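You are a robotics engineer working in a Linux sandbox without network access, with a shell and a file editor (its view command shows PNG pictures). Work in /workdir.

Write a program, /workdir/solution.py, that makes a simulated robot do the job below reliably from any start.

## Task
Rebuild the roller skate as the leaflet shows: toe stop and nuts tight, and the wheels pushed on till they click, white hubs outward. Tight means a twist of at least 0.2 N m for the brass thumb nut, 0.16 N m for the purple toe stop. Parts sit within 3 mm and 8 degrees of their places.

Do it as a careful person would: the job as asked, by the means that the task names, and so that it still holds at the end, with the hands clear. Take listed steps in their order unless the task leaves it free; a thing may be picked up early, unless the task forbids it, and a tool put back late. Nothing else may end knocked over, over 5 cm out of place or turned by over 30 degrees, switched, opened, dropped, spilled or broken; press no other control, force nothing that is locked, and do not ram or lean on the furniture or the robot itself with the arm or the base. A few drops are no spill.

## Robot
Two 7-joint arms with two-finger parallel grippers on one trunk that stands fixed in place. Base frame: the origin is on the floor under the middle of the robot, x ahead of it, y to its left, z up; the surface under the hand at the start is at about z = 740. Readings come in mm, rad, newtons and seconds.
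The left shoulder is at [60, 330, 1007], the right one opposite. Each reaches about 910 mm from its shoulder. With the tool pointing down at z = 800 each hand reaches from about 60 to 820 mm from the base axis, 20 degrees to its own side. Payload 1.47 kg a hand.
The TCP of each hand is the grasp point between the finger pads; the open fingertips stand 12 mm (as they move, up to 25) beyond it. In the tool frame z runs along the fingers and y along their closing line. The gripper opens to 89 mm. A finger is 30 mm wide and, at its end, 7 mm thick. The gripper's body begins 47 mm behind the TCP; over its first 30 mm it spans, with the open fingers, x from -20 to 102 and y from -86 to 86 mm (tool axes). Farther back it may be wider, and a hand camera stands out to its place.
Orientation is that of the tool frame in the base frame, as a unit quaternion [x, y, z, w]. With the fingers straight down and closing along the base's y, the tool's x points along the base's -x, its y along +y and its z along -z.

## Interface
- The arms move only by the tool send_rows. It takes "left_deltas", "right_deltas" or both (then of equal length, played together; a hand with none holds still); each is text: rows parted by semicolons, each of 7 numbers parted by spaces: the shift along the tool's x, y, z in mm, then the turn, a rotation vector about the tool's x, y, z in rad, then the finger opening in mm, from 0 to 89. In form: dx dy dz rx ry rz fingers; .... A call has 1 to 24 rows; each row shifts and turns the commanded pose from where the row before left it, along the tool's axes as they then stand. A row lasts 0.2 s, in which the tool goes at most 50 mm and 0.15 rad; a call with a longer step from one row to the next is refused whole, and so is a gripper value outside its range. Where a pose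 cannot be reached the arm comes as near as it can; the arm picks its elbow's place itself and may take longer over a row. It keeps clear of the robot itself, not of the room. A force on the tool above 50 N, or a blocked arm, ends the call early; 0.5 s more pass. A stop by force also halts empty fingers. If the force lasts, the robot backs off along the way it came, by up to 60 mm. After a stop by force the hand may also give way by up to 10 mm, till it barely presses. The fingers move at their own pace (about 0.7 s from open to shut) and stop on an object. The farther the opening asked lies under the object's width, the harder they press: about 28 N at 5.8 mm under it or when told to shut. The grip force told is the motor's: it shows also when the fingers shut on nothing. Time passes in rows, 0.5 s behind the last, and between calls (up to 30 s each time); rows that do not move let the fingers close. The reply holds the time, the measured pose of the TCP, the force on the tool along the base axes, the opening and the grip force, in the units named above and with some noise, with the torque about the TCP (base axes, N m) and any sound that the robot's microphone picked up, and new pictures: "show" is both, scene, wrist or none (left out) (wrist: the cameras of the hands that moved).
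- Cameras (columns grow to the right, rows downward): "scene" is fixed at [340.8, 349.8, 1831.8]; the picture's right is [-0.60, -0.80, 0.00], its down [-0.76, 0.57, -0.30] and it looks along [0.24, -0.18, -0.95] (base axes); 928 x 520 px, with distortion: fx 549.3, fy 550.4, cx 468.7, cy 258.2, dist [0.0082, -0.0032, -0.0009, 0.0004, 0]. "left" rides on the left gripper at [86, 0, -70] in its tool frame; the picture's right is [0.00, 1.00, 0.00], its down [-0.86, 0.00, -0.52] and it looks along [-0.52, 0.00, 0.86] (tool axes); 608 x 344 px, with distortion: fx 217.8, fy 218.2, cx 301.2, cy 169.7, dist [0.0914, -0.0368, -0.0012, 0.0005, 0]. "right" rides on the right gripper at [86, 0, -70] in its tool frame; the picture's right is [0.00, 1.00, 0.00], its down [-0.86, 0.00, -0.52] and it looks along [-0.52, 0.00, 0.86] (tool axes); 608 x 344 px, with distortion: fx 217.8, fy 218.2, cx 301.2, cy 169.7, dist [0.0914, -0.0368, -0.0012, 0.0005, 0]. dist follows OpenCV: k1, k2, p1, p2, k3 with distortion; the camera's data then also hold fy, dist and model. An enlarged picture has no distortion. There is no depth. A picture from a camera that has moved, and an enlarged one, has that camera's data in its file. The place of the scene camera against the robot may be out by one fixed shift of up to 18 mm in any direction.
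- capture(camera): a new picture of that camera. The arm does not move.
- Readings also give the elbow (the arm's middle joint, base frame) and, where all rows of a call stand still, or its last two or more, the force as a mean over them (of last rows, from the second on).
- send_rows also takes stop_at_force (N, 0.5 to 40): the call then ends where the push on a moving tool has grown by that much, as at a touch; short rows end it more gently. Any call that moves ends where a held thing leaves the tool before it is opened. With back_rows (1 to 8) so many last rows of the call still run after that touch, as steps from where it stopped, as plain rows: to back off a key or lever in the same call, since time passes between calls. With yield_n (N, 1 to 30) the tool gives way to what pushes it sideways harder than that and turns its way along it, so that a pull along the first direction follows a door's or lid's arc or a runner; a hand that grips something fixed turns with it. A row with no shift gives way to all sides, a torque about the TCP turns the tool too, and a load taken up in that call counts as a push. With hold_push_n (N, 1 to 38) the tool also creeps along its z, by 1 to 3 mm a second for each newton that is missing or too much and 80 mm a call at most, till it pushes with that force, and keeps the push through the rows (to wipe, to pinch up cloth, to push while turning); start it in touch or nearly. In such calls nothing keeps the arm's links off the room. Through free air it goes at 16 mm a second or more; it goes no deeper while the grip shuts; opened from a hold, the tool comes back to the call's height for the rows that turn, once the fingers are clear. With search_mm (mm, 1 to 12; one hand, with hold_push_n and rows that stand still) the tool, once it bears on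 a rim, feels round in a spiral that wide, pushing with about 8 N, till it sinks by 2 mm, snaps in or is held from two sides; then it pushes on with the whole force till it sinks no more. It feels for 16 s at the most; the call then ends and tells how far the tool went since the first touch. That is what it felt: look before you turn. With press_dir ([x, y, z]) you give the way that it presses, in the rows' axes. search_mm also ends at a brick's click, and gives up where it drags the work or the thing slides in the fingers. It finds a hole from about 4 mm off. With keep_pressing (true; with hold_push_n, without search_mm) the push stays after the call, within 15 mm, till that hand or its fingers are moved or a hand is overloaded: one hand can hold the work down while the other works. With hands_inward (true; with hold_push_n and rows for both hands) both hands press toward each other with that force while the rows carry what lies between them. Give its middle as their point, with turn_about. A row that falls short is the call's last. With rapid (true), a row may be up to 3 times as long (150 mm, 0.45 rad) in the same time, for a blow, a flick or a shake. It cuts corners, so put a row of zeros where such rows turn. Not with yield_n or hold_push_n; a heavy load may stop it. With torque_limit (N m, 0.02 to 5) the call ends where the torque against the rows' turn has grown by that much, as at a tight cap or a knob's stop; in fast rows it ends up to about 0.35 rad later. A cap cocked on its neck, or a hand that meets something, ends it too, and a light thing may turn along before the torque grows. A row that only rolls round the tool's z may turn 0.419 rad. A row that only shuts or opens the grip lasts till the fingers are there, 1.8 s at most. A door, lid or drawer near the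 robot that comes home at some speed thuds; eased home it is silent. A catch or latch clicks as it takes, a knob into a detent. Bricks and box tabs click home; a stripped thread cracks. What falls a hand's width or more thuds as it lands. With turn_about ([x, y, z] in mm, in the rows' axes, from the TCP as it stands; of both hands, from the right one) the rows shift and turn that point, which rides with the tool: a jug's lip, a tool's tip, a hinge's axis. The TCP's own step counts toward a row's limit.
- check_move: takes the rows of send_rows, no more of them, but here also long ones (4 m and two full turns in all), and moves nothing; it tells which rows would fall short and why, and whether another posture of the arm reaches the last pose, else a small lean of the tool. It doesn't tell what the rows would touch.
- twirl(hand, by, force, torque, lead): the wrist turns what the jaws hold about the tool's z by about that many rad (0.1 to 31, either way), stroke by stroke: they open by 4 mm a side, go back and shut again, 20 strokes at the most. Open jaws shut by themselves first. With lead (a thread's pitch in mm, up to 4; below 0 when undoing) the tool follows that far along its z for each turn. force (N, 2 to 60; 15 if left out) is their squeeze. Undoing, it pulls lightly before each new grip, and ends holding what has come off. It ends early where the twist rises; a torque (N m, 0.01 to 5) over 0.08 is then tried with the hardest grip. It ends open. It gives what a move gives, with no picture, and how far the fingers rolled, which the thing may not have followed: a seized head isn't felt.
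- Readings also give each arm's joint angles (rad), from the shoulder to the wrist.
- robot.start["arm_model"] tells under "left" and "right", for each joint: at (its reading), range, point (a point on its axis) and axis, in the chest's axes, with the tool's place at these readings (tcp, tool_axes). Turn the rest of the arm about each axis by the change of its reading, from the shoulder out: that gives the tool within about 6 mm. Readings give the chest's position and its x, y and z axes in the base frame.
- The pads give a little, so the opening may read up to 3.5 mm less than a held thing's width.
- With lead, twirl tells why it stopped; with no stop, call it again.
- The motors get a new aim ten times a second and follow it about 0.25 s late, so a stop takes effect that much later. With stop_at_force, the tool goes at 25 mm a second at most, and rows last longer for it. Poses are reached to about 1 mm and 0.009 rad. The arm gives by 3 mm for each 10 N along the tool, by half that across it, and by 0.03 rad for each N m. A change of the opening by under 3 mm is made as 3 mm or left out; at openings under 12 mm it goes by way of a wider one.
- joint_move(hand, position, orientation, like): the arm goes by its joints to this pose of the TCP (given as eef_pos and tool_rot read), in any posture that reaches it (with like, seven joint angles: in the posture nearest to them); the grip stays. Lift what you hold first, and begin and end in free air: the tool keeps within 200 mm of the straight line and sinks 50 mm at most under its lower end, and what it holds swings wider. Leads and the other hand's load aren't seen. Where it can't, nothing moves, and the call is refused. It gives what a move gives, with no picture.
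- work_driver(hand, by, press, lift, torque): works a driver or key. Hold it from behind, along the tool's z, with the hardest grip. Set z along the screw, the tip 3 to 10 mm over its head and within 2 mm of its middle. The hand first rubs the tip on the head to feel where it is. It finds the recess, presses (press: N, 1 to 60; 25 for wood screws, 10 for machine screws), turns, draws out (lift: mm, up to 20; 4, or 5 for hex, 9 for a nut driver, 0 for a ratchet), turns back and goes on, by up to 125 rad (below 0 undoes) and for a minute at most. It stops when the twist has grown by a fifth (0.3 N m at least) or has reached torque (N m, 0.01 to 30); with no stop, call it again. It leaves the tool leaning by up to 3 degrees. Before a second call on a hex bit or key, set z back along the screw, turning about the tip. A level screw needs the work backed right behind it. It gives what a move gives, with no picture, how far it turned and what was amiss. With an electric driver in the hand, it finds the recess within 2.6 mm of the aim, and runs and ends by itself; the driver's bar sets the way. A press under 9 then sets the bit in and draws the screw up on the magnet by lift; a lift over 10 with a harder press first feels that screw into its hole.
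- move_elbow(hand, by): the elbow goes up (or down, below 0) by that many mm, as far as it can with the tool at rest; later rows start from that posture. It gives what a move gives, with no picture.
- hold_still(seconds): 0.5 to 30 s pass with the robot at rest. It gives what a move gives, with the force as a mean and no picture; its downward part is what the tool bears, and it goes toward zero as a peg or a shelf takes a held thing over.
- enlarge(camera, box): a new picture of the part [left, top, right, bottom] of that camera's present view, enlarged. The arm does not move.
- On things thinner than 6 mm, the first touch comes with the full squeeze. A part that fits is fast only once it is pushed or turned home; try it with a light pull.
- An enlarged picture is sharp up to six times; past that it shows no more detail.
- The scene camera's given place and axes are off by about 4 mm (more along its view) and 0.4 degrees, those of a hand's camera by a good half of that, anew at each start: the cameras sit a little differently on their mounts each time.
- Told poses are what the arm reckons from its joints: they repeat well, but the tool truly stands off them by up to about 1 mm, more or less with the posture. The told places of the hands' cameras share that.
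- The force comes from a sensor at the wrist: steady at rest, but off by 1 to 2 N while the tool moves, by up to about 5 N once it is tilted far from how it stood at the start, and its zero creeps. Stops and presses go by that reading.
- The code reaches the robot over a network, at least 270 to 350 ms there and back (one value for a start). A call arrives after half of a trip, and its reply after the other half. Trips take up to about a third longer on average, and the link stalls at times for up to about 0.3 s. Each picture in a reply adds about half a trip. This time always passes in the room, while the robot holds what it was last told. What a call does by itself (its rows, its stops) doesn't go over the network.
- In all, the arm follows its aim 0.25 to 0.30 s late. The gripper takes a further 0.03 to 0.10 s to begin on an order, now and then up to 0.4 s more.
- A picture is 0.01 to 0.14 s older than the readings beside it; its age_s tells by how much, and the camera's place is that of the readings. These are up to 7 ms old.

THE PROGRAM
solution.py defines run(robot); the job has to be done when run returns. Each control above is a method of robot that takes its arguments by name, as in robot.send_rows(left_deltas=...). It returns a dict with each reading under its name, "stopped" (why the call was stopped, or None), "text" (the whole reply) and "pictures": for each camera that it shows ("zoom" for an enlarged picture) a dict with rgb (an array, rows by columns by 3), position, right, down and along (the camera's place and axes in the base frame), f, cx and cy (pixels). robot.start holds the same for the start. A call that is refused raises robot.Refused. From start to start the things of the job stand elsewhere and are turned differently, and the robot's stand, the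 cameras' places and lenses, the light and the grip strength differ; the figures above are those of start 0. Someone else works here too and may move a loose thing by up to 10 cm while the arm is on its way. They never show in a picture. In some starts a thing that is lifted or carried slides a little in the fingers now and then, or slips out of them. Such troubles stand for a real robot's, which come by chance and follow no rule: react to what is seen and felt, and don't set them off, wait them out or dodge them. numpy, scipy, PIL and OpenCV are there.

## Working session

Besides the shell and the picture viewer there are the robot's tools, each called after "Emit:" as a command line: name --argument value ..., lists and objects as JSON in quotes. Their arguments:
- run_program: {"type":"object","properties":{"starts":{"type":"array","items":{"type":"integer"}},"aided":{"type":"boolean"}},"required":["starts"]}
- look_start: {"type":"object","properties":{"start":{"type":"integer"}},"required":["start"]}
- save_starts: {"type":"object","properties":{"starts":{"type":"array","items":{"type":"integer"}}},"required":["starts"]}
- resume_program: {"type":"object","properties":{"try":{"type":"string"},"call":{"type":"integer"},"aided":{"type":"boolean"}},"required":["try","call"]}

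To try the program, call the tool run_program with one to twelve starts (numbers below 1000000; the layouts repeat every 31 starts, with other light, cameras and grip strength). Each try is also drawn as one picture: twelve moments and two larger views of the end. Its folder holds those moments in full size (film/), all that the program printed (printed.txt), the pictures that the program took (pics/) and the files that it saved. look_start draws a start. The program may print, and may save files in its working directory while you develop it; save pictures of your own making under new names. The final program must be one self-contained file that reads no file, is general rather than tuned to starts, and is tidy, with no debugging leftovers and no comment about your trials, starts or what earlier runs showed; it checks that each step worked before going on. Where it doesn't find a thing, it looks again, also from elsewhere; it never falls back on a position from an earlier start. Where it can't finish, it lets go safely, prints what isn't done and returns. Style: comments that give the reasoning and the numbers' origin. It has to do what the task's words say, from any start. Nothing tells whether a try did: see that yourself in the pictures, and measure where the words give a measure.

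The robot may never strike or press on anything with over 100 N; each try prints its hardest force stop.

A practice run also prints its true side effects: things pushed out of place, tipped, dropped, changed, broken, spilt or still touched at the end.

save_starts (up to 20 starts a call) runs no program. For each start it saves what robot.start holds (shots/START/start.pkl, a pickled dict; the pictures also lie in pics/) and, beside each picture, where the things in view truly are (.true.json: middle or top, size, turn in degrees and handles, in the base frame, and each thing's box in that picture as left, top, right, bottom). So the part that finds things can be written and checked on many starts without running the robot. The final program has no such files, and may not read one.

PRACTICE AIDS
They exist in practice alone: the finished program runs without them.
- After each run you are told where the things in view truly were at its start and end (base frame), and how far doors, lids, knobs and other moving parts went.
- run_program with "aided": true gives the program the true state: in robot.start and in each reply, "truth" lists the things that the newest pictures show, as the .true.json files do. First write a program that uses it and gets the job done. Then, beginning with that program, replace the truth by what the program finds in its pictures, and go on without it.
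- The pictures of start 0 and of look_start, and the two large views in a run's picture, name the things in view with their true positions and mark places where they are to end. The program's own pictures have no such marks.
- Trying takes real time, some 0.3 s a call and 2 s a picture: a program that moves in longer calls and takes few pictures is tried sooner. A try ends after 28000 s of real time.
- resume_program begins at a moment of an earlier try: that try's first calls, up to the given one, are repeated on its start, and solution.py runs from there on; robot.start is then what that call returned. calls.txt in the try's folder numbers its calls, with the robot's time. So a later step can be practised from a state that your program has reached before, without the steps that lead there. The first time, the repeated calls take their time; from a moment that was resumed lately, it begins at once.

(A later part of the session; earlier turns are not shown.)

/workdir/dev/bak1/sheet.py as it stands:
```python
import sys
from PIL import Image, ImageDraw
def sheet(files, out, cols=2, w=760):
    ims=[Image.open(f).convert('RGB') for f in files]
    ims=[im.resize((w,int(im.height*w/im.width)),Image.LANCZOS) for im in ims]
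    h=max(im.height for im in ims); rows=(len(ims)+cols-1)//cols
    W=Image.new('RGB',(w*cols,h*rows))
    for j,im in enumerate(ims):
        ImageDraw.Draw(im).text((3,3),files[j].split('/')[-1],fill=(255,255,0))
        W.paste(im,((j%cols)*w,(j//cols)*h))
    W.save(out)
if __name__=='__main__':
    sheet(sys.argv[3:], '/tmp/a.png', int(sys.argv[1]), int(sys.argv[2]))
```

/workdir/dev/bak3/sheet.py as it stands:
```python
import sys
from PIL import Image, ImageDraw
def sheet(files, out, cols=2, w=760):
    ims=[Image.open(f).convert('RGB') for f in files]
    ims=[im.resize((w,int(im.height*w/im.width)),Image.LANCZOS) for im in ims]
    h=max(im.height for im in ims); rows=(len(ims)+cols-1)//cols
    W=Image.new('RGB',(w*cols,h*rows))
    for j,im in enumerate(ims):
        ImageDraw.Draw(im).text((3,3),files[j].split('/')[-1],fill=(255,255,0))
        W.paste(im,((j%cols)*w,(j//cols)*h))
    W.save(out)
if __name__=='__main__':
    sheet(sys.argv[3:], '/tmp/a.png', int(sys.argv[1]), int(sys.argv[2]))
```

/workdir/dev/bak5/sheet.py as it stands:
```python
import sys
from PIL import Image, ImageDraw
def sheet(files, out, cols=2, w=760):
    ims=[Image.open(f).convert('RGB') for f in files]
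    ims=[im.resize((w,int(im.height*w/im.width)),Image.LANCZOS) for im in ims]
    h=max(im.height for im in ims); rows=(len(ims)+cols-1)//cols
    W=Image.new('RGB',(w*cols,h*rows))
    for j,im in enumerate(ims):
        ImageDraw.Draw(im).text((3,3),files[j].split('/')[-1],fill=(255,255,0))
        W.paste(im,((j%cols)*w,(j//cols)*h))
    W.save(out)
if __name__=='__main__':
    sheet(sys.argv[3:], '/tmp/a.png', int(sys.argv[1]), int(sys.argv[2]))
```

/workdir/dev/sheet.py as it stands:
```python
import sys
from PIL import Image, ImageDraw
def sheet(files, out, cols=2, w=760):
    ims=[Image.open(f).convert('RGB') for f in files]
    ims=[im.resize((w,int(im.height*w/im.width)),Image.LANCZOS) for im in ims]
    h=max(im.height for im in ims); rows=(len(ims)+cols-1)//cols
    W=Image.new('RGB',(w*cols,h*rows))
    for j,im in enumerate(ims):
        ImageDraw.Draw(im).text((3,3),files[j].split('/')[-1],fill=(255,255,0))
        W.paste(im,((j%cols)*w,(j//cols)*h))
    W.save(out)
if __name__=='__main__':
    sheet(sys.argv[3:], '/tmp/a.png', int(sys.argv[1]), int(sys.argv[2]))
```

Emit:
run_program --starts '[101,102,103,104,105,106,107,108,109,110]'

```text
start 101: the program ran to its end; ended at 1419 s after 667 calls; force stops 0; side effects: none; picture: runs/058_start101/film.png
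truly, at the start (base frame, mm): steel washer middle [627.0, 257.0, 760.0], turned -93.0 degrees; orange cushion middle [630.0, 311.0, 756.0], turned -93.0 degrees; blue cushion middle [633.0, 366.0, 755.0], turned -93.0 degrees; steel washer middle [636.0, 421.0, 760.0], turned -93.0 degrees; skate truck middle [533.0, 440.0, 773.0], turned -3.0 degrees; steel washer middle [746.0, 3.0, 760.0], turned -93.0 degrees; orange cushion middle [743.0, -52.0, 756.0], turned -93.0 degrees; blue cushion middle [741.0, -107.0, 755.0], turned -93.0 degrees; steel washer middle [738.0, -162.0, 760.0], turned -93.0 degrees; skate truck middle [634.0, -170.0, 773.0], turned -3.0 degrees; pink wheel middle [522.0, 259.0, 780.0], turned -53.0 degrees; pink wheel middle [526.0, 327.0, 780.0], turned -53.0 degrees; brass thumb nut middle [639.0, 479.0, 755.0], turned -93.0 degrees; pink wheel middle [641.0, 11.0, 780.0], turned -115.0 degrees; pink wheel middle [638.0, -57.0, 780.0], turned -115.0 degrees; brass thumb nut middle [735.0, -220.0, 755.0], turned -93.0 degrees
truly, at the end (base frame, mm): steel washer middle [759.0, 110.0, 912.0], turned -55.0 degrees; orange cushion middle [760.0, 110.0, 921.0], turned -165.0 degrees; blue cushion middle [760.0, 109.0, 938.0], turned -80.0 degrees; steel washer middle [760.0, 110.0, 946.0], turned -19.0 degrees; skate truck middle [663.0, 110.0, 926.0], turned -178.0 degrees; steel washer middle [676.0, 110.0, 946.0], turned 174.0 degrees; orange cushion middle [675.0, 110.0, 921.0], turned -102.0 degrees; blue cushion middle [676.0, 110.0, 938.0], turned -137.0 degrees; steel washer middle [675.0, 109.0, 912.0], turned -21.0 degrees; skate truck middle [772.0, 111.0, 926.0], turned 0.0 degrees; pink wheel middle [784.0, 162.0,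 942.0], turned 180.0 degrees; pink wheel middle [651.0, 161.0, 942.0], turned -178.0 degrees; brass thumb nut middle [760.0, 110.0, 954.0], turned 0.0 degrees; pink wheel middle [654.0, 58.0, 942.0], turned 2.0 degrees; pink wheel middle [783.0, 59.0, 942.0], turned 0.0 degrees; brass thumb nut middle [676.0, 110.0, 954.0], turned -18.0 degrees
front brass thumb nut: the fingers closed to 0.0 mm on the brass thumb nut; trying again
Done: the skate is rebuilt.

start 102: the program ran to its end; ended at 1640 s after 806 calls; force stops 0; side effects: none; picture: runs/058_start102/film.png
truly, at the start (base frame, mm): steel washer middle [661.0, 350.0, 760.0], turned -82.0 degrees; orange cushion middle [653.0, 404.0, 756.0], turned -82.0 degrees; blue cushion middle [646.0, 459.0, 755.0], turned -82.0 degrees; steel washer middle [638.0, 513.0, 760.0], turned -82.0 degrees; skate truck middle [533.0, 512.0, 773.0], turned 8.0 degrees; steel washer middle [746.0, -113.0, 760.0], turned -101.0 degrees; orange cushion middle [735.0, -167.0, 756.0], turned -101.0 degrees; blue cushion middle [725.0, -221.0, 755.0], turned -101.0 degrees; steel washer middle [714.0, -275.0, 760.0], turned -101.0 degrees; skate truck middle [610.0, -268.0, 773.0], turned -11.0 degrees; pink wheel middle [557.0, 332.0, 780.0], turned -59.0 degrees; pink wheel middle [548.0, 400.0, 780.0], turned -59.0 degrees; brass thumb nut middle [630.0, 571.0, 755.0], turned -82.0 degrees; pink wheel middle [643.0, -90.0, 780.0], turned -124.0 degrees; pink wheel middle [630.0, -157.0, 780.0], turned -124.0 degrees; brass thumb nut middle [703.0, -332.0, 755.0], turned -101.0 degrees
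truly, at the end (base frame, mm): steel washer middle [760.0, 110.0, 912.0], turned -51.0 degrees; orange cushion middle [761.0, 110.0, 921.0], turned -50.0 degrees; blue cushion middle [760.0, 111.0, 938.0], turned -23.0 degrees; steel washer middle [760.0, 110.0, 946.0], turned -14.0 degrees; skate truck middle [773.0, 110.0, 926.0], turned 1.0 degrees; steel washer middle [676.0, 109.0, 946.0], turned -127.0 degrees; orange cushion middle [675.0, 109.0, 921.0], turned -30.0 degrees; blue cushion middle [675.0, 110.0, 938.0], turned -155.0 degrees; steel washer middle [675.0, 110.0, 912.0], turned -9.0 degrees; skate truck middle [663.0, 110.0, 926.0], turned -178.0 degrees; pink wheel middle [650.0, 161.0, 942.0], turned -178.0 degrees; pink wheel middle [783.0, 162.0, 942.0], turned -179.0 degrees; brass thumb nut middle [760.0, 110.0, 954.0], turned 14.0 degrees; pink wheel middle [654.0, 58.0, 942.0], turned 2.0 degrees; pink wheel middle [785.0, 59.0, 942.0], turned 1.0 degrees; brass thumb nut middle [676.0, 110.0, 954.0], turned -74.0 degrees
rear truck: the truck slipped out of the fingers; trying again
== turn over truck: right cost 3.71 w 7.2 z [ 0.17 -0.03 -0.98] [ 659.1   -50.23 1006.75] fit
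Done: the skate is rebuilt.

start 103: the program ran to its end; ended at 1643 s after 810 calls; force stops 0; side effects: none; picture: runs/058_start103/film.png
truly, at the start (base frame, mm): steel washer middle [669.0, 278.0, 760.0], turned -103.0 degrees; orange cushion middle [682.0, 332.0, 756.0], turned -103.0 degrees; blue cushion middle [694.0, 386.0, 755.0], turned -103.0 degrees; steel washer middle [706.0, 439.0, 760.0], turned -103.0 degrees; skate truck middle [608.0, 475.0, 773.0], turned -13.0 degrees; steel washer middle [740.0, -112.0, 760.0], turned -80.0 degrees; orange cushion middle [750.0, -166.0, 756.0], turned -80.0 degrees; blue cushion middle [760.0, -220.0, 755.0], turned -80.0 degrees; steel washer middle [769.0, -274.0, 760.0], turned -80.0 degrees; skate truck middle [669.0, -305.0, 773.0], turned 10.0 degrees; pink wheel middle [566.0, 299.0, 780.0], turned -80.0 degrees; pink wheel middle [581.0, 365.0, 780.0], turned -80.0 degrees; brass thumb nut middle [719.0, 496.0, 755.0], turned -103.0 degrees; pink wheel middle [637.0, -127.0, 780.0], turned -103.0 degrees; pink wheel middle [648.0, -194.0, 780.0], turned -103.0 degrees; brass thumb nut middle [779.0, -332.0, 755.0], turned -80.0 degrees
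truly, at the end (base frame, mm): steel washer middle [759.0, 110.0, 946.0], turned -101.0 degrees; orange cushion middle [760.0, 110.0, 921.0], turned -67.0 degrees; blue cushion middle [760.0, 110.0, 938.0], turned -38.0 degrees; steel washer middle [759.0, 110.0, 912.0], turned -65.0 degrees; skate truck middle [773.0, 110.0, 926.0], turned 2.0 degrees; steel washer middle [676.0, 110.0, 912.0], turned -20.0 degrees; orange cushion middle [676.0, 110.0, 921.0], turned -8.0 degrees; blue cushion middle [676.0, 110.0, 938.0], turned -25.0 degrees; steel washer middle [677.0, 110.0, 946.0], turned -25.0 degrees; skate truck middle [663.0, 109.0, 926.0], turned 180.0 degrees; pink wheel middle [652.0, 161.0, 942.0], turned 180.0 degrees; pink wheel middle [782.0, 162.0, 942.0], turned -178.0 degrees; brass thumb nut middle [760.0, 110.0, 954.0], turned -37.0 degrees; pink wheel middle [652.0, 58.0, 942.0], turned 0.0 degrees; pink wheel middle [785.0, 59.0, 942.0], turned 2.0 degrees; brass thumb nut middle [676.0, 110.0, 954.0], turned 56.0 degrees
Done: the skate is rebuilt.

start 104: the program ran to its end; ended at 1851 s after 856 calls; force stops 0; side effects: none; picture: runs/058_start104/film.png
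truly, at the start (base frame, mm): steel washer middle [694.0, 231.0, 760.0], turned -94.0 degrees; orange cushion middle [698.0, 285.0, 756.0], turned -94.0 degrees; blue cushion middle [702.0, 340.0, 755.0], turned -94.0 degrees; steel washer middle [705.0, 395.0, 760.0], turned -94.0 degrees; skate truck middle [603.0, 415.0, 773.0], turned -4.0 degrees; steel washer middle [693.0, -113.0, 760.0], turned -90.0 degrees; orange cushion middle [693.0, -168.0, 756.0], turned -90.0 degrees; blue cushion middle [694.0, -223.0, 755.0], turned -90.0 degrees; steel washer middle [694.0, -278.0, 760.0], turned -90.0 degrees; skate truck middle [590.0, -292.0, 773.0], turned 0.0 degrees; pink wheel middle [589.0, 235.0, 780.0], turned -71.0 degrees; pink wheel middle [594.0, 303.0, 780.0], turned -72.0 degrees; brass thumb nut middle [709.0, 453.0, 755.0], turned -94.0 degrees; pink wheel middle [588.0, -111.0, 780.0], turned -112.0 degrees; pink wheel middle [588.0, -179.0, 780.0], turned -112.0 degrees; brass thumb nut middle [694.0, -336.0, 755.0], turned -90.0 degrees
truly, at the end (base frame, mm): steel washer middle [760.0, 109.0, 912.0], turned -57.0 degrees; orange cushion middle [761.0, 109.0, 921.0], turned -162.0 degrees; blue cushion middle [760.0, 110.0, 938.0], turned -28.0 degrees; steel washer middle [760.0, 110.0, 946.0], turned -21.0 degrees; skate truck middle [773.0, 110.0, 926.0], turned 1.0 degrees; steel washer middle [677.0, 110.0, 946.0], turned -41.0 degrees; orange cushion middle [676.0, 111.0, 921.0], turned 3.0 degrees; blue cushion middle [676.0, 110.0, 938.0], turned -23.0 degrees; steel washer middle [676.0, 110.0, 912.0], turned 1.0 degrees; skate truck middle [663.0, 109.0, 926.0], turned -179.0 degrees; pink wheel middle [783.0, 161.0,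 942.0], turned -179.0 degrees; pink wheel middle [651.0, 161.0, 942.0], turned 1.0 degrees; brass thumb nut middle [760.0, 110.0, 954.0], turned 10.0 degrees; pink wheel middle [653.0, 58.0, 942.0], turned 1.0 degrees; pink wheel middle [784.0, 58.0, 942.0], turned 1.0 degrees; brass thumb nut middle [676.0, 110.0, 954.0], turned -14.0 degrees
front brass thumb nut: the brass thumb nut slipped out of the fingers; trying again
front brass thumb nut: the brass thumb nut slipped out of the fingers; trying again
rear left wheel: the wheel slipped out of the fingers; trying again
== turn: drag wheel left 5.7 [758.83 220.09 770.02] [17.5  30.31  0.  ] [ 0.42 -0.07 -0.91]
== turn over wheel: left cost 16.46 w 54.0 z [ 0.32 -0.11 -0.94] [ 656.95   27.31 1032.01] 
Done: the skate is rebuilt.

start 105: the program ran to its end; ended at 1552 s after 718 calls; force stops 0; side effects: none; picture: runs/058_start105/film.png
truly, at the start (base frame, mm): steel washer middle [643.0, 185.0, 760.0], turned -100.0 degrees; orange cushion middle [652.0, 240.0, 756.0], turned -100.0 degrees; blue cushion middle [662.0, 294.0, 755.0], turned -100.0 degrees; steel washer middle [671.0, 348.0, 760.0], turned -100.0 degrees; skate truck middle [571.0, 379.0, 773.0], turned -10.0 degrees; steel washer middle [797.0, -55.0, 760.0], turned -93.0 degrees; orange cushion middle [793.0, -109.0, 756.0], turned -93.0 degrees; blue cushion middle [790.0, -164.0, 755.0], turned -93.0 degrees; steel washer middle [787.0, -219.0, 760.0], turned -93.0 degrees; skate truck middle [683.0, -226.0, 773.0], turned -3.0 degrees; pink wheel middle [539.0, 200.0, 780.0], turned -30.0 degrees; pink wheel middle [550.0, 267.0, 780.0], turned -30.0 degrees; brass thumb nut middle [681.0, 405.0, 755.0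], turned -100.0 degrees; pink wheel middle [692.0, -46.0, 780.0], turned -116.0 degrees; pink wheel middle [688.0, -113.0, 780.0], turned -116.0 degrees; brass thumb nut middle [784.0, -277.0, 755.0], turned -93.0 degrees
truly, at the end (base frame, mm): steel washer middle [760.0, 110.0, 946.0], turned 10.0 degrees; orange cushion middle [761.0, 110.0, 921.0], turned -58.0 degrees; blue cushion middle [760.0, 110.0, 938.0], turned -81.0 degrees; steel washer middle [759.0, 110.0, 912.0], turned -69.0 degrees; skate truck middle [663.0, 109.0, 926.0], turned 180.0 degrees; steel washer middle [677.0, 110.0, 912.0], turned -70.0 degrees; orange cushion middle [675.0, 110.0, 921.0], turned -131.0 degrees; blue cushion middle [675.0, 110.0, 938.0], turned -139.0 degrees; steel washer middle [676.0, 110.0, 946.0], turned -139.0 degrees; skate truck middle [773.0, 110.0, 926.0], turned 1.0 degrees; pink wheel middle [652.0, 161.0, 942.0], turned 180.0 degrees; pink wheel middle [783.0, 162.0, 942.0], turned -179.0 degrees; brass thumb nut middle [760.0, 110.0, 954.0], turned 7.0 degrees; pink wheel middle [652.0, 58.0, 942.0], turned 0.0 degrees; pink wheel middle [785.0, 59.0, 942.0], turned 1.0 degrees; brass thumb nut middle [676.0, 110.0, 954.0], turned 36.0 degrees
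Done: the skate is rebuilt.

start 106: the program ran to its end; ended at 1651 s after 758 calls; force stops 0; side effects: none; picture: runs/058_start106/film.png
truly, at the start (base frame, mm): steel washer middle [695.0, 264.0, 760.0], turned -95.0 degrees; orange cushion middle [700.0, 319.0, 756.0], turned -95.0 degrees; blue cushion middle [705.0, 374.0, 755.0], turned -95.0 degrees; steel washer middle [709.0, 428.0, 760.0], turned -95.0 degrees; skate truck middle [607.0, 450.0, 773.0], turned -5.0 degrees; steel washer middle [749.0, -12.0, 760.0], turned -85.0 degrees; orange cushion middle [754.0, -67.0, 756.0], turned -85.0 degrees; blue cushion middle [759.0, -121.0, 755.0], turned -85.0 degrees; steel washer middle [763.0, -176.0, 760.0], turned -85.0 degrees; skate truck middle [661.0, -199.0, 773.0], turned 5.0 degrees; pink wheel middle [590.0, 270.0, 780.0], turned -72.0 degrees; pink wheel middle [596.0, 337.0, 780.0], turned -72.0 degrees; brass thumb nut middle [714.0, 486.0, 755.0], turned -95.0 degrees; pink wheel middle [644.0, -18.0, 780.0], turned -107.0 degrees; pink wheel middle [650.0, -86.0, 780.0], turned -107.0 degrees; brass thumb nut middle [769.0, -234.0, 755.0], turned -85.0 degrees
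truly, at the end (base frame, mm): steel washer middle [760.0, 110.0, 912.0], turned -57.0 degrees; orange cushion middle [761.0, 111.0, 921.0], turned -57.0 degrees; blue cushion middle [761.0, 111.0, 938.0], turned -30.0 degrees; steel washer middle [760.0, 110.0, 946.0], turned -21.0 degrees; skate truck middle [663.0, 109.0, 926.0], turned -180.0 degrees; steel washer middle [676.0, 110.0, 946.0], turned -93.0 degrees; orange cushion middle [675.0, 110.0, 921.0], turned -90.0 degrees; blue cushion middle [676.0, 110.0, 938.0], turned -128.0 degrees; steel washer middle [675.0, 109.0, 912.0], turned -28.0 degrees; skate truck middle [773.0, 111.0, 926.0], turned 0.0 degrees; pink wheel middle [784.0, 162.0, 942.0], turned -180.0 degrees; pink wheel middle [652.0, 161.0, 942.0], turned -180.0 degrees; brass thumb nut middle [760.0, 110.0, 954.0], turned -27.0 degrees; pink wheel middle [784.0, 59.0, 942.0], turned 0.0 degrees; pink wheel middle [652.0, 58.0, 942.0], turned 0.0 degrees; brass thumb nut middle [676.0, 110.0, 954.0], turned 48.0 degrees
rear brass thumb nut: the fingers closed to 0.0 mm on the brass thumb nut; trying again
Done: the skate is rebuilt.

start 107: the program ran to its end; ended at 1696 s after 808 calls; force stops 0; side effects: none; picture: runs/058_start107/film.png
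truly, at the start (base frame, mm): steel washer middle [705.0, 254.0, 760.0], turned -85.0 degrees; orange cushion middle [699.0, 309.0, 756.0], turned -85.0 degrees; blue cushion middle [694.0, 364.0, 755.0], turned -85.0 degrees; steel washer middle [689.0, 419.0, 760.0], turned -85.0 degrees; skate truck middle [584.0, 422.0, 773.0], turned 5.0 degrees; steel washer middle [731.0, -48.0, 760.0], turned -81.0 degrees; orange cushion middle [740.0, -102.0, 756.0], turned -81.0 degrees; blue cushion middle [749.0, -157.0, 755.0], turned -81.0 degrees; steel washer middle [758.0, -211.0, 760.0], turned -81.0 degrees; skate truck middle [658.0, -241.0, 773.0], turned 9.0 degrees; pink wheel middle [600.0, 241.0, 780.0], turned -62.0 degrees; pink wheel middle [594.0, 309.0, 780.0], turned -62.0 degrees; brass thumb nut middle [683.0, 476.0, 755.0], turned -85.0 degrees; pink wheel middle [627.0, -62.0, 780.0], turned -103.0 degrees; pink wheel middle [638.0, -129.0, 780.0], turned -103.0 degrees; brass thumb nut middle [768.0, -268.0, 755.0], turned -81.0 degrees
truly, at the end (base frame, mm): steel washer middle [760.0, 111.0, 912.0], turned -55.0 degrees; orange cushion middle [760.0, 111.0, 921.0], turned -163.0 degrees; blue cushion middle [760.0, 111.0, 938.0], turned -22.0 degrees; steel washer middle [760.0, 111.0, 946.0], turned -15.0 degrees; skate truck middle [773.0, 111.0, 926.0], turned 0.0 degrees; steel washer middle [677.0, 110.0, 946.0], turned -53.0 degrees; orange cushion middle [676.0, 110.0, 921.0], turned -22.0 degrees; blue cushion middle [676.0, 109.0, 938.0], turned -134.0 degrees; steel washer middle [676.0, 110.0, 912.0], turned -10.0 degrees; skate truck middle [663.0, 110.0, 926.0], turned -178.0 degrees; pink wheel middle [784.0, 162.0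, 942.0], turned 180.0 degrees; pink wheel middle [651.0, 161.0, 942.0], turned -178.0 degrees; brass thumb nut middle [760.0, 110.0, 954.0], turned 10.0 degrees; pink wheel middle [654.0, 58.0, 942.0], turned 2.0 degrees; pink wheel middle [784.0, 59.0, 942.0], turned 0.0 degrees; brass thumb nut middle [676.0, 110.0, 954.0], turned 56.0 degrees
Done: the skate is rebuilt.

start 108: the program ran to its end; ended at 2108 s after 978 calls; force stops 0; side effects: none; picture: runs/058_start108/film.png
truly, at the start (base frame, mm): steel washer middle [676.0, 204.0, 760.0], turned -101.0 degrees; orange cushion middle [687.0, 258.0, 756.0], turned -101.0 degrees; blue cushion middle [698.0, 312.0, 755.0], turned -101.0 degrees; steel washer middle [709.0, 366.0, 760.0], turned -101.0 degrees; skate truck middle [610.0, 399.0, 773.0], turned -11.0 degrees; steel washer middle [743.0, -160.0, 760.0], turned -113.0 degrees; orange cushion middle [721.0, -211.0, 756.0], turned -113.0 degrees; blue cushion middle [699.0, -261.0, 755.0], turned -113.0 degrees; steel washer middle [677.0, -312.0, 760.0], turned -113.0 degrees; skate truck middle [577.0, -283.0, 773.0], turned -23.0 degrees; pink wheel middle [573.0, 222.0, 780.0], turned -79.0 degrees; pink wheel middle [586.0, 289.0, 780.0], turned -79.0 degrees; brass thumb nut middle [720.0, 423.0, 755.0], turned -101.0 degrees; pink wheel middle [647.0, -116.0, 780.0], turned -136.0 degrees; pink wheel middle [621.0, -179.0, 780.0], turned -136.0 degrees; brass thumb nut middle [655.0, -365.0, 755.0], turned -113.0 degrees
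truly, at the end (base frame, mm): steel washer middle [760.0, 110.0, 946.0], turned -9.0 degrees; orange cushion middle [760.0, 111.0, 921.0], turned -70.0 degrees; blue cushion middle [760.0, 111.0, 938.0], turned -32.0 degrees; steel washer middle [760.0, 111.0, 912.0], turned -70.0 degrees; skate truck middle [663.0, 110.0, 926.0], turned -178.0 degrees; steel washer middle [676.0, 109.0, 946.0], turned -165.0 degrees; orange cushion middle [675.0, 110.0, 921.0], turned -169.0 degrees; blue cushion middle [676.0, 109.0, 938.0], turned -109.0 degrees; steel washer middle [676.0, 110.0, 912.0], turned -135.0 degrees; skate truck middle [773.0, 111.0, 926.0], turned 0.0 degrees; pink wheel middle [650.0, 161.0, 942.0], turned 2.0 degrees; pink wheel middle [784.0, 162.0, 942.0], turned 180.0 degrees; brass thumb nut middle [760.0, 110.0, 954.0], turned -169.0 degrees; pink wheel middle [654.0, 58.0, 942.0], turned 2.0 degrees; pink wheel middle [784.0, 59.0, 942.0], turned 0.0 degrees; brass thumb nut middle [676.0, 110.0, 954.0], turned -24.0 degrees
rear brass thumb nut: the brass thumb nut slipped out of the fingers; trying again
rear brass thumb nut: the brass thumb nut has not taken the thread, so it must be upside down; trying again
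== turn over brass thumb nut: left cost 14.17 w 26.0 z [ 0.32 -0.12 -0.94] [ 657.89   30.34 1015.58] 
rear left wheel: the wheel slipped out of the fingers; trying again
== turn over wheel: left cost 19.59 w 54.0 z [ 0.25 -0.43 -0.87] [ 657.89   30.34 1040.49] 
Done: the skate is rebuilt.

start 109: the program ran to its end; ended at 1513 s after 737 calls; force stops 0; side effects: none; picture: runs/058_start109/film.png
truly, at the start (base frame, mm): steel washer middle [722.0, 309.0, 760.0], turned -94.0 degrees; orange cushion middle [726.0, 364.0, 756.0], turned -94.0 degrees; blue cushion middle [729.0, 419.0, 755.0], turned -94.0 degrees; steel washer middle [732.0, 474.0, 760.0], turned -94.0 degrees; skate truck middle [629.0, 493.0, 773.0], turned -4.0 degrees; steel washer middle [739.0, -78.0, 760.0], turned -73.0 degrees; orange cushion middle [755.0, -130.0, 756.0], turned -73.0 degrees; blue cushion middle [772.0, -183.0, 755.0], turned -73.0 degrees; steel washer middle [788.0, -235.0, 760.0], turned -73.0 degrees; skate truck middle [693.0, -279.0, 773.0], turned 17.0 degrees; pink wheel middle [617.0, 312.0, 780.0], turned -71.0 degrees; pink wheel middle [622.0, 380.0, 780.0], turned -71.0 degrees; brass thumb nut middle [736.0, 531.0, 755.0], turned -94.0 degrees; pink wheel middle [638.0, -106.0, 780.0], turned -95.0 degrees; pink wheel middle [658.0, -171.0, 780.0], turned -95.0 degrees; brass thumb nut middle [806.0, -291.0, 755.0], turned -73.0 degrees
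truly, at the end (base frame, mm): steel washer middle [761.0, 110.0, 912.0], turned -167.0 degrees; orange cushion middle [761.0, 110.0, 921.0], turned -58.0 degrees; blue cushion middle [760.0, 110.0, 938.0], turned -27.0 degrees; steel washer middle [760.0, 110.0, 946.0], turned -34.0 degrees; skate truck middle [773.0, 111.0, 926.0], turned 0.0 degrees; steel washer middle [676.0, 111.0, 912.0], turned -20.0 degrees; orange cushion middle [676.0, 110.0, 921.0], turned -10.0 degrees; blue cushion middle [676.0, 110.0, 938.0], turned -120.0 degrees; steel washer middle [677.0, 110.0, 946.0], turned -28.0 degrees; skate truck middle [663.0, 109.0, 926.0], turned 180.0 degrees; pink wheel middle [652.0, 161.0, 942.0], turned 180.0 degrees; pink wheel middle [784.0, 162.0, 942.0], turned -180.0 degrees; brass thumb nut middle [760.0, 110.0, 954.0], turned -17.0 degrees; pink wheel middle [784.0, 59.0, 942.0], turned 0.0 degrees; pink wheel middle [652.0, 58.0, 942.0], turned 0.0 degrees; brass thumb nut middle [676.0, 110.0, 954.0], turned -36.0 degrees
Done: the skate is rebuilt.

start 110: the program ran to its end; ended at 1611 s after 836 calls; force stops 0; side effects: none; picture: runs/058_start110/film.png
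truly, at the start (base frame, mm): steel washer middle [664.0, 295.0, 760.0], turned -90.0 degrees; orange cushion middle [665.0, 350.0, 756.0], turned -90.0 degrees; blue cushion middle [665.0, 405.0, 755.0], turned -90.0 degrees; steel washer middle [665.0, 460.0, 760.0], turned -90.0 degrees; skate truck middle [561.0, 474.0, 773.0], turned 0.0 degrees; steel washer middle [647.0, -60.0, 760.0], turned -78.0 degrees; orange cushion middle [658.0, -113.0, 756.0], turned -78.0 degrees; blue cushion middle [669.0, -167.0, 755.0], turned -78.0 degrees; steel washer middle [680.0, -221.0, 760.0], turned -78.0 degrees; skate truck middle [580.0, -255.0, 773.0], turned 12.0 degrees; pink wheel middle [559.0, 293.0, 780.0], turned -68.0 degrees; pink wheel middle [560.0, 361.0, 780.0], turned -68.0 degrees; brass thumb nut middle [665.0, 518.0, 755.0], turned -90.0 degrees; pink wheel middle [543.0, -78.0, 780.0], turned -149.0 degrees; pink wheel middle [557.0, -144.0, 780.0], turned -149.0 degrees; brass thumb nut middle [691.0, -278.0, 755.0], turned -78.0 degrees
truly, at the end (base frame, mm): steel washer middle [760.0, 110.0, 912.0], turned -163.0 degrees; orange cushion middle [760.0, 110.0, 921.0], turned -54.0 degrees; blue cushion middle [760.0, 111.0, 938.0], turned -24.0 degrees; steel washer middle [760.0, 110.0, 946.0], turned -14.0 degrees; skate truck middle [663.0, 110.0, 926.0], turned -178.0 degrees; steel washer middle [677.0, 110.0, 946.0], turned -32.0 degrees; orange cushion middle [676.0, 110.0, 921.0], turned -42.0 degrees; blue cushion middle [676.0, 110.0, 938.0], turned -24.0 degrees; steel washer middle [677.0, 110.0, 912.0], turned 8.0 degrees; skate truck middle [773.0, 111.0, 926.0], turned 0.0 degrees; pink wheel middle [651.0, 161.0,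 942.0], turned -178.0 degrees; pink wheel middle [784.0, 162.0, 942.0], turned 180.0 degrees; brass thumb nut middle [760.0, 110.0, 954.0], turned 11.0 degrees; pink wheel middle [653.0, 58.0, 942.0], turned 2.0 degrees; pink wheel middle [784.0, 59.0, 942.0], turned 0.0 degrees; brass thumb nut middle [676.0, 110.0, 954.0], turned 58.0 degrees
Done: the skate is rebuilt.
```

```bash
cd /workdir/dev; for s in 101 102 103 104 105 106 107 108 109 110; do f=../runs/058_start$s/log.txt; echo "$s twists: $(awk '/^  tightened/{t=$2} /^  seated/{if(t)printf "%s ",t; t=""}' $f) clicks: $(grep -c -E 'heard:.*(snap|click)' $f) hubs: $(grep -A1 '^  inspect' $f | grep '^  hub' | sed 's/[][]/ /g' | awk '{printf "%.2f ", $5/$7}') stock: $(grep '^  stock' $f | sed 's/[a-z]//g' | awk '{printf "%s ", $1}')"; done; python3 sheet.py 2 500 $(ls ../runs/058_start104/f*inspect*.jpg | sed -n '2p;4p') $(ls ../runs/058_start108/f*inspect*.jpg | sed -n '2p;4p'); cp /tmp/a.png /tmp/a104.png
```

```text
101 twists: 0.291 0.334 0.346  clicks: 4 hubs: 1.01 1.00 1.00 0.98  stock: 
102 twists: 0.296 0.386 0.291  clicks: 4 hubs: 0.91 0.91 1.00 1.00  stock: 0.83 0.76 0.81 0.61 0.69 0.67 0.71 0.82 0.79 0.71 0.65 
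103 twists: 0.294 0.334 0.307  clicks: 4 hubs: 1.00 1.00 1.00 1.00  stock: 
104 twists: 0.336 0.34 0.372  clicks: 4 hubs: 0.97 1.01 0.96  stock: 0.69 0.67 0.65 
105 twists: 0.712 0.281 0.282  clicks: 4 hubs: 1.01 1.01 0.99 1.00  stock: 
106 twists: 0.315 0.305 0.27  clicks: 4 hubs: 0.96 0.95 1.00 0.98  stock: 
107 twists: 0.283 0.35 0.307  clicks: 4 hubs: 0.90 0.88 1.00 0.95  stock: 
108 twists: 0.716 0.308 0.275  clicks: 4 hubs: 0.92 0.93 1.00 0.98  stock: 0.66 0.65 0.65 
109 twists: 0.699 0.316 0.33  clicks: 4 hubs: 0.94 0.94 1.00 1.00  stock: 
110 twists: 0.525 0.314 0.33  clicks: 4 hubs: 0.99 0.99 1.00 1.02  stock: 
```

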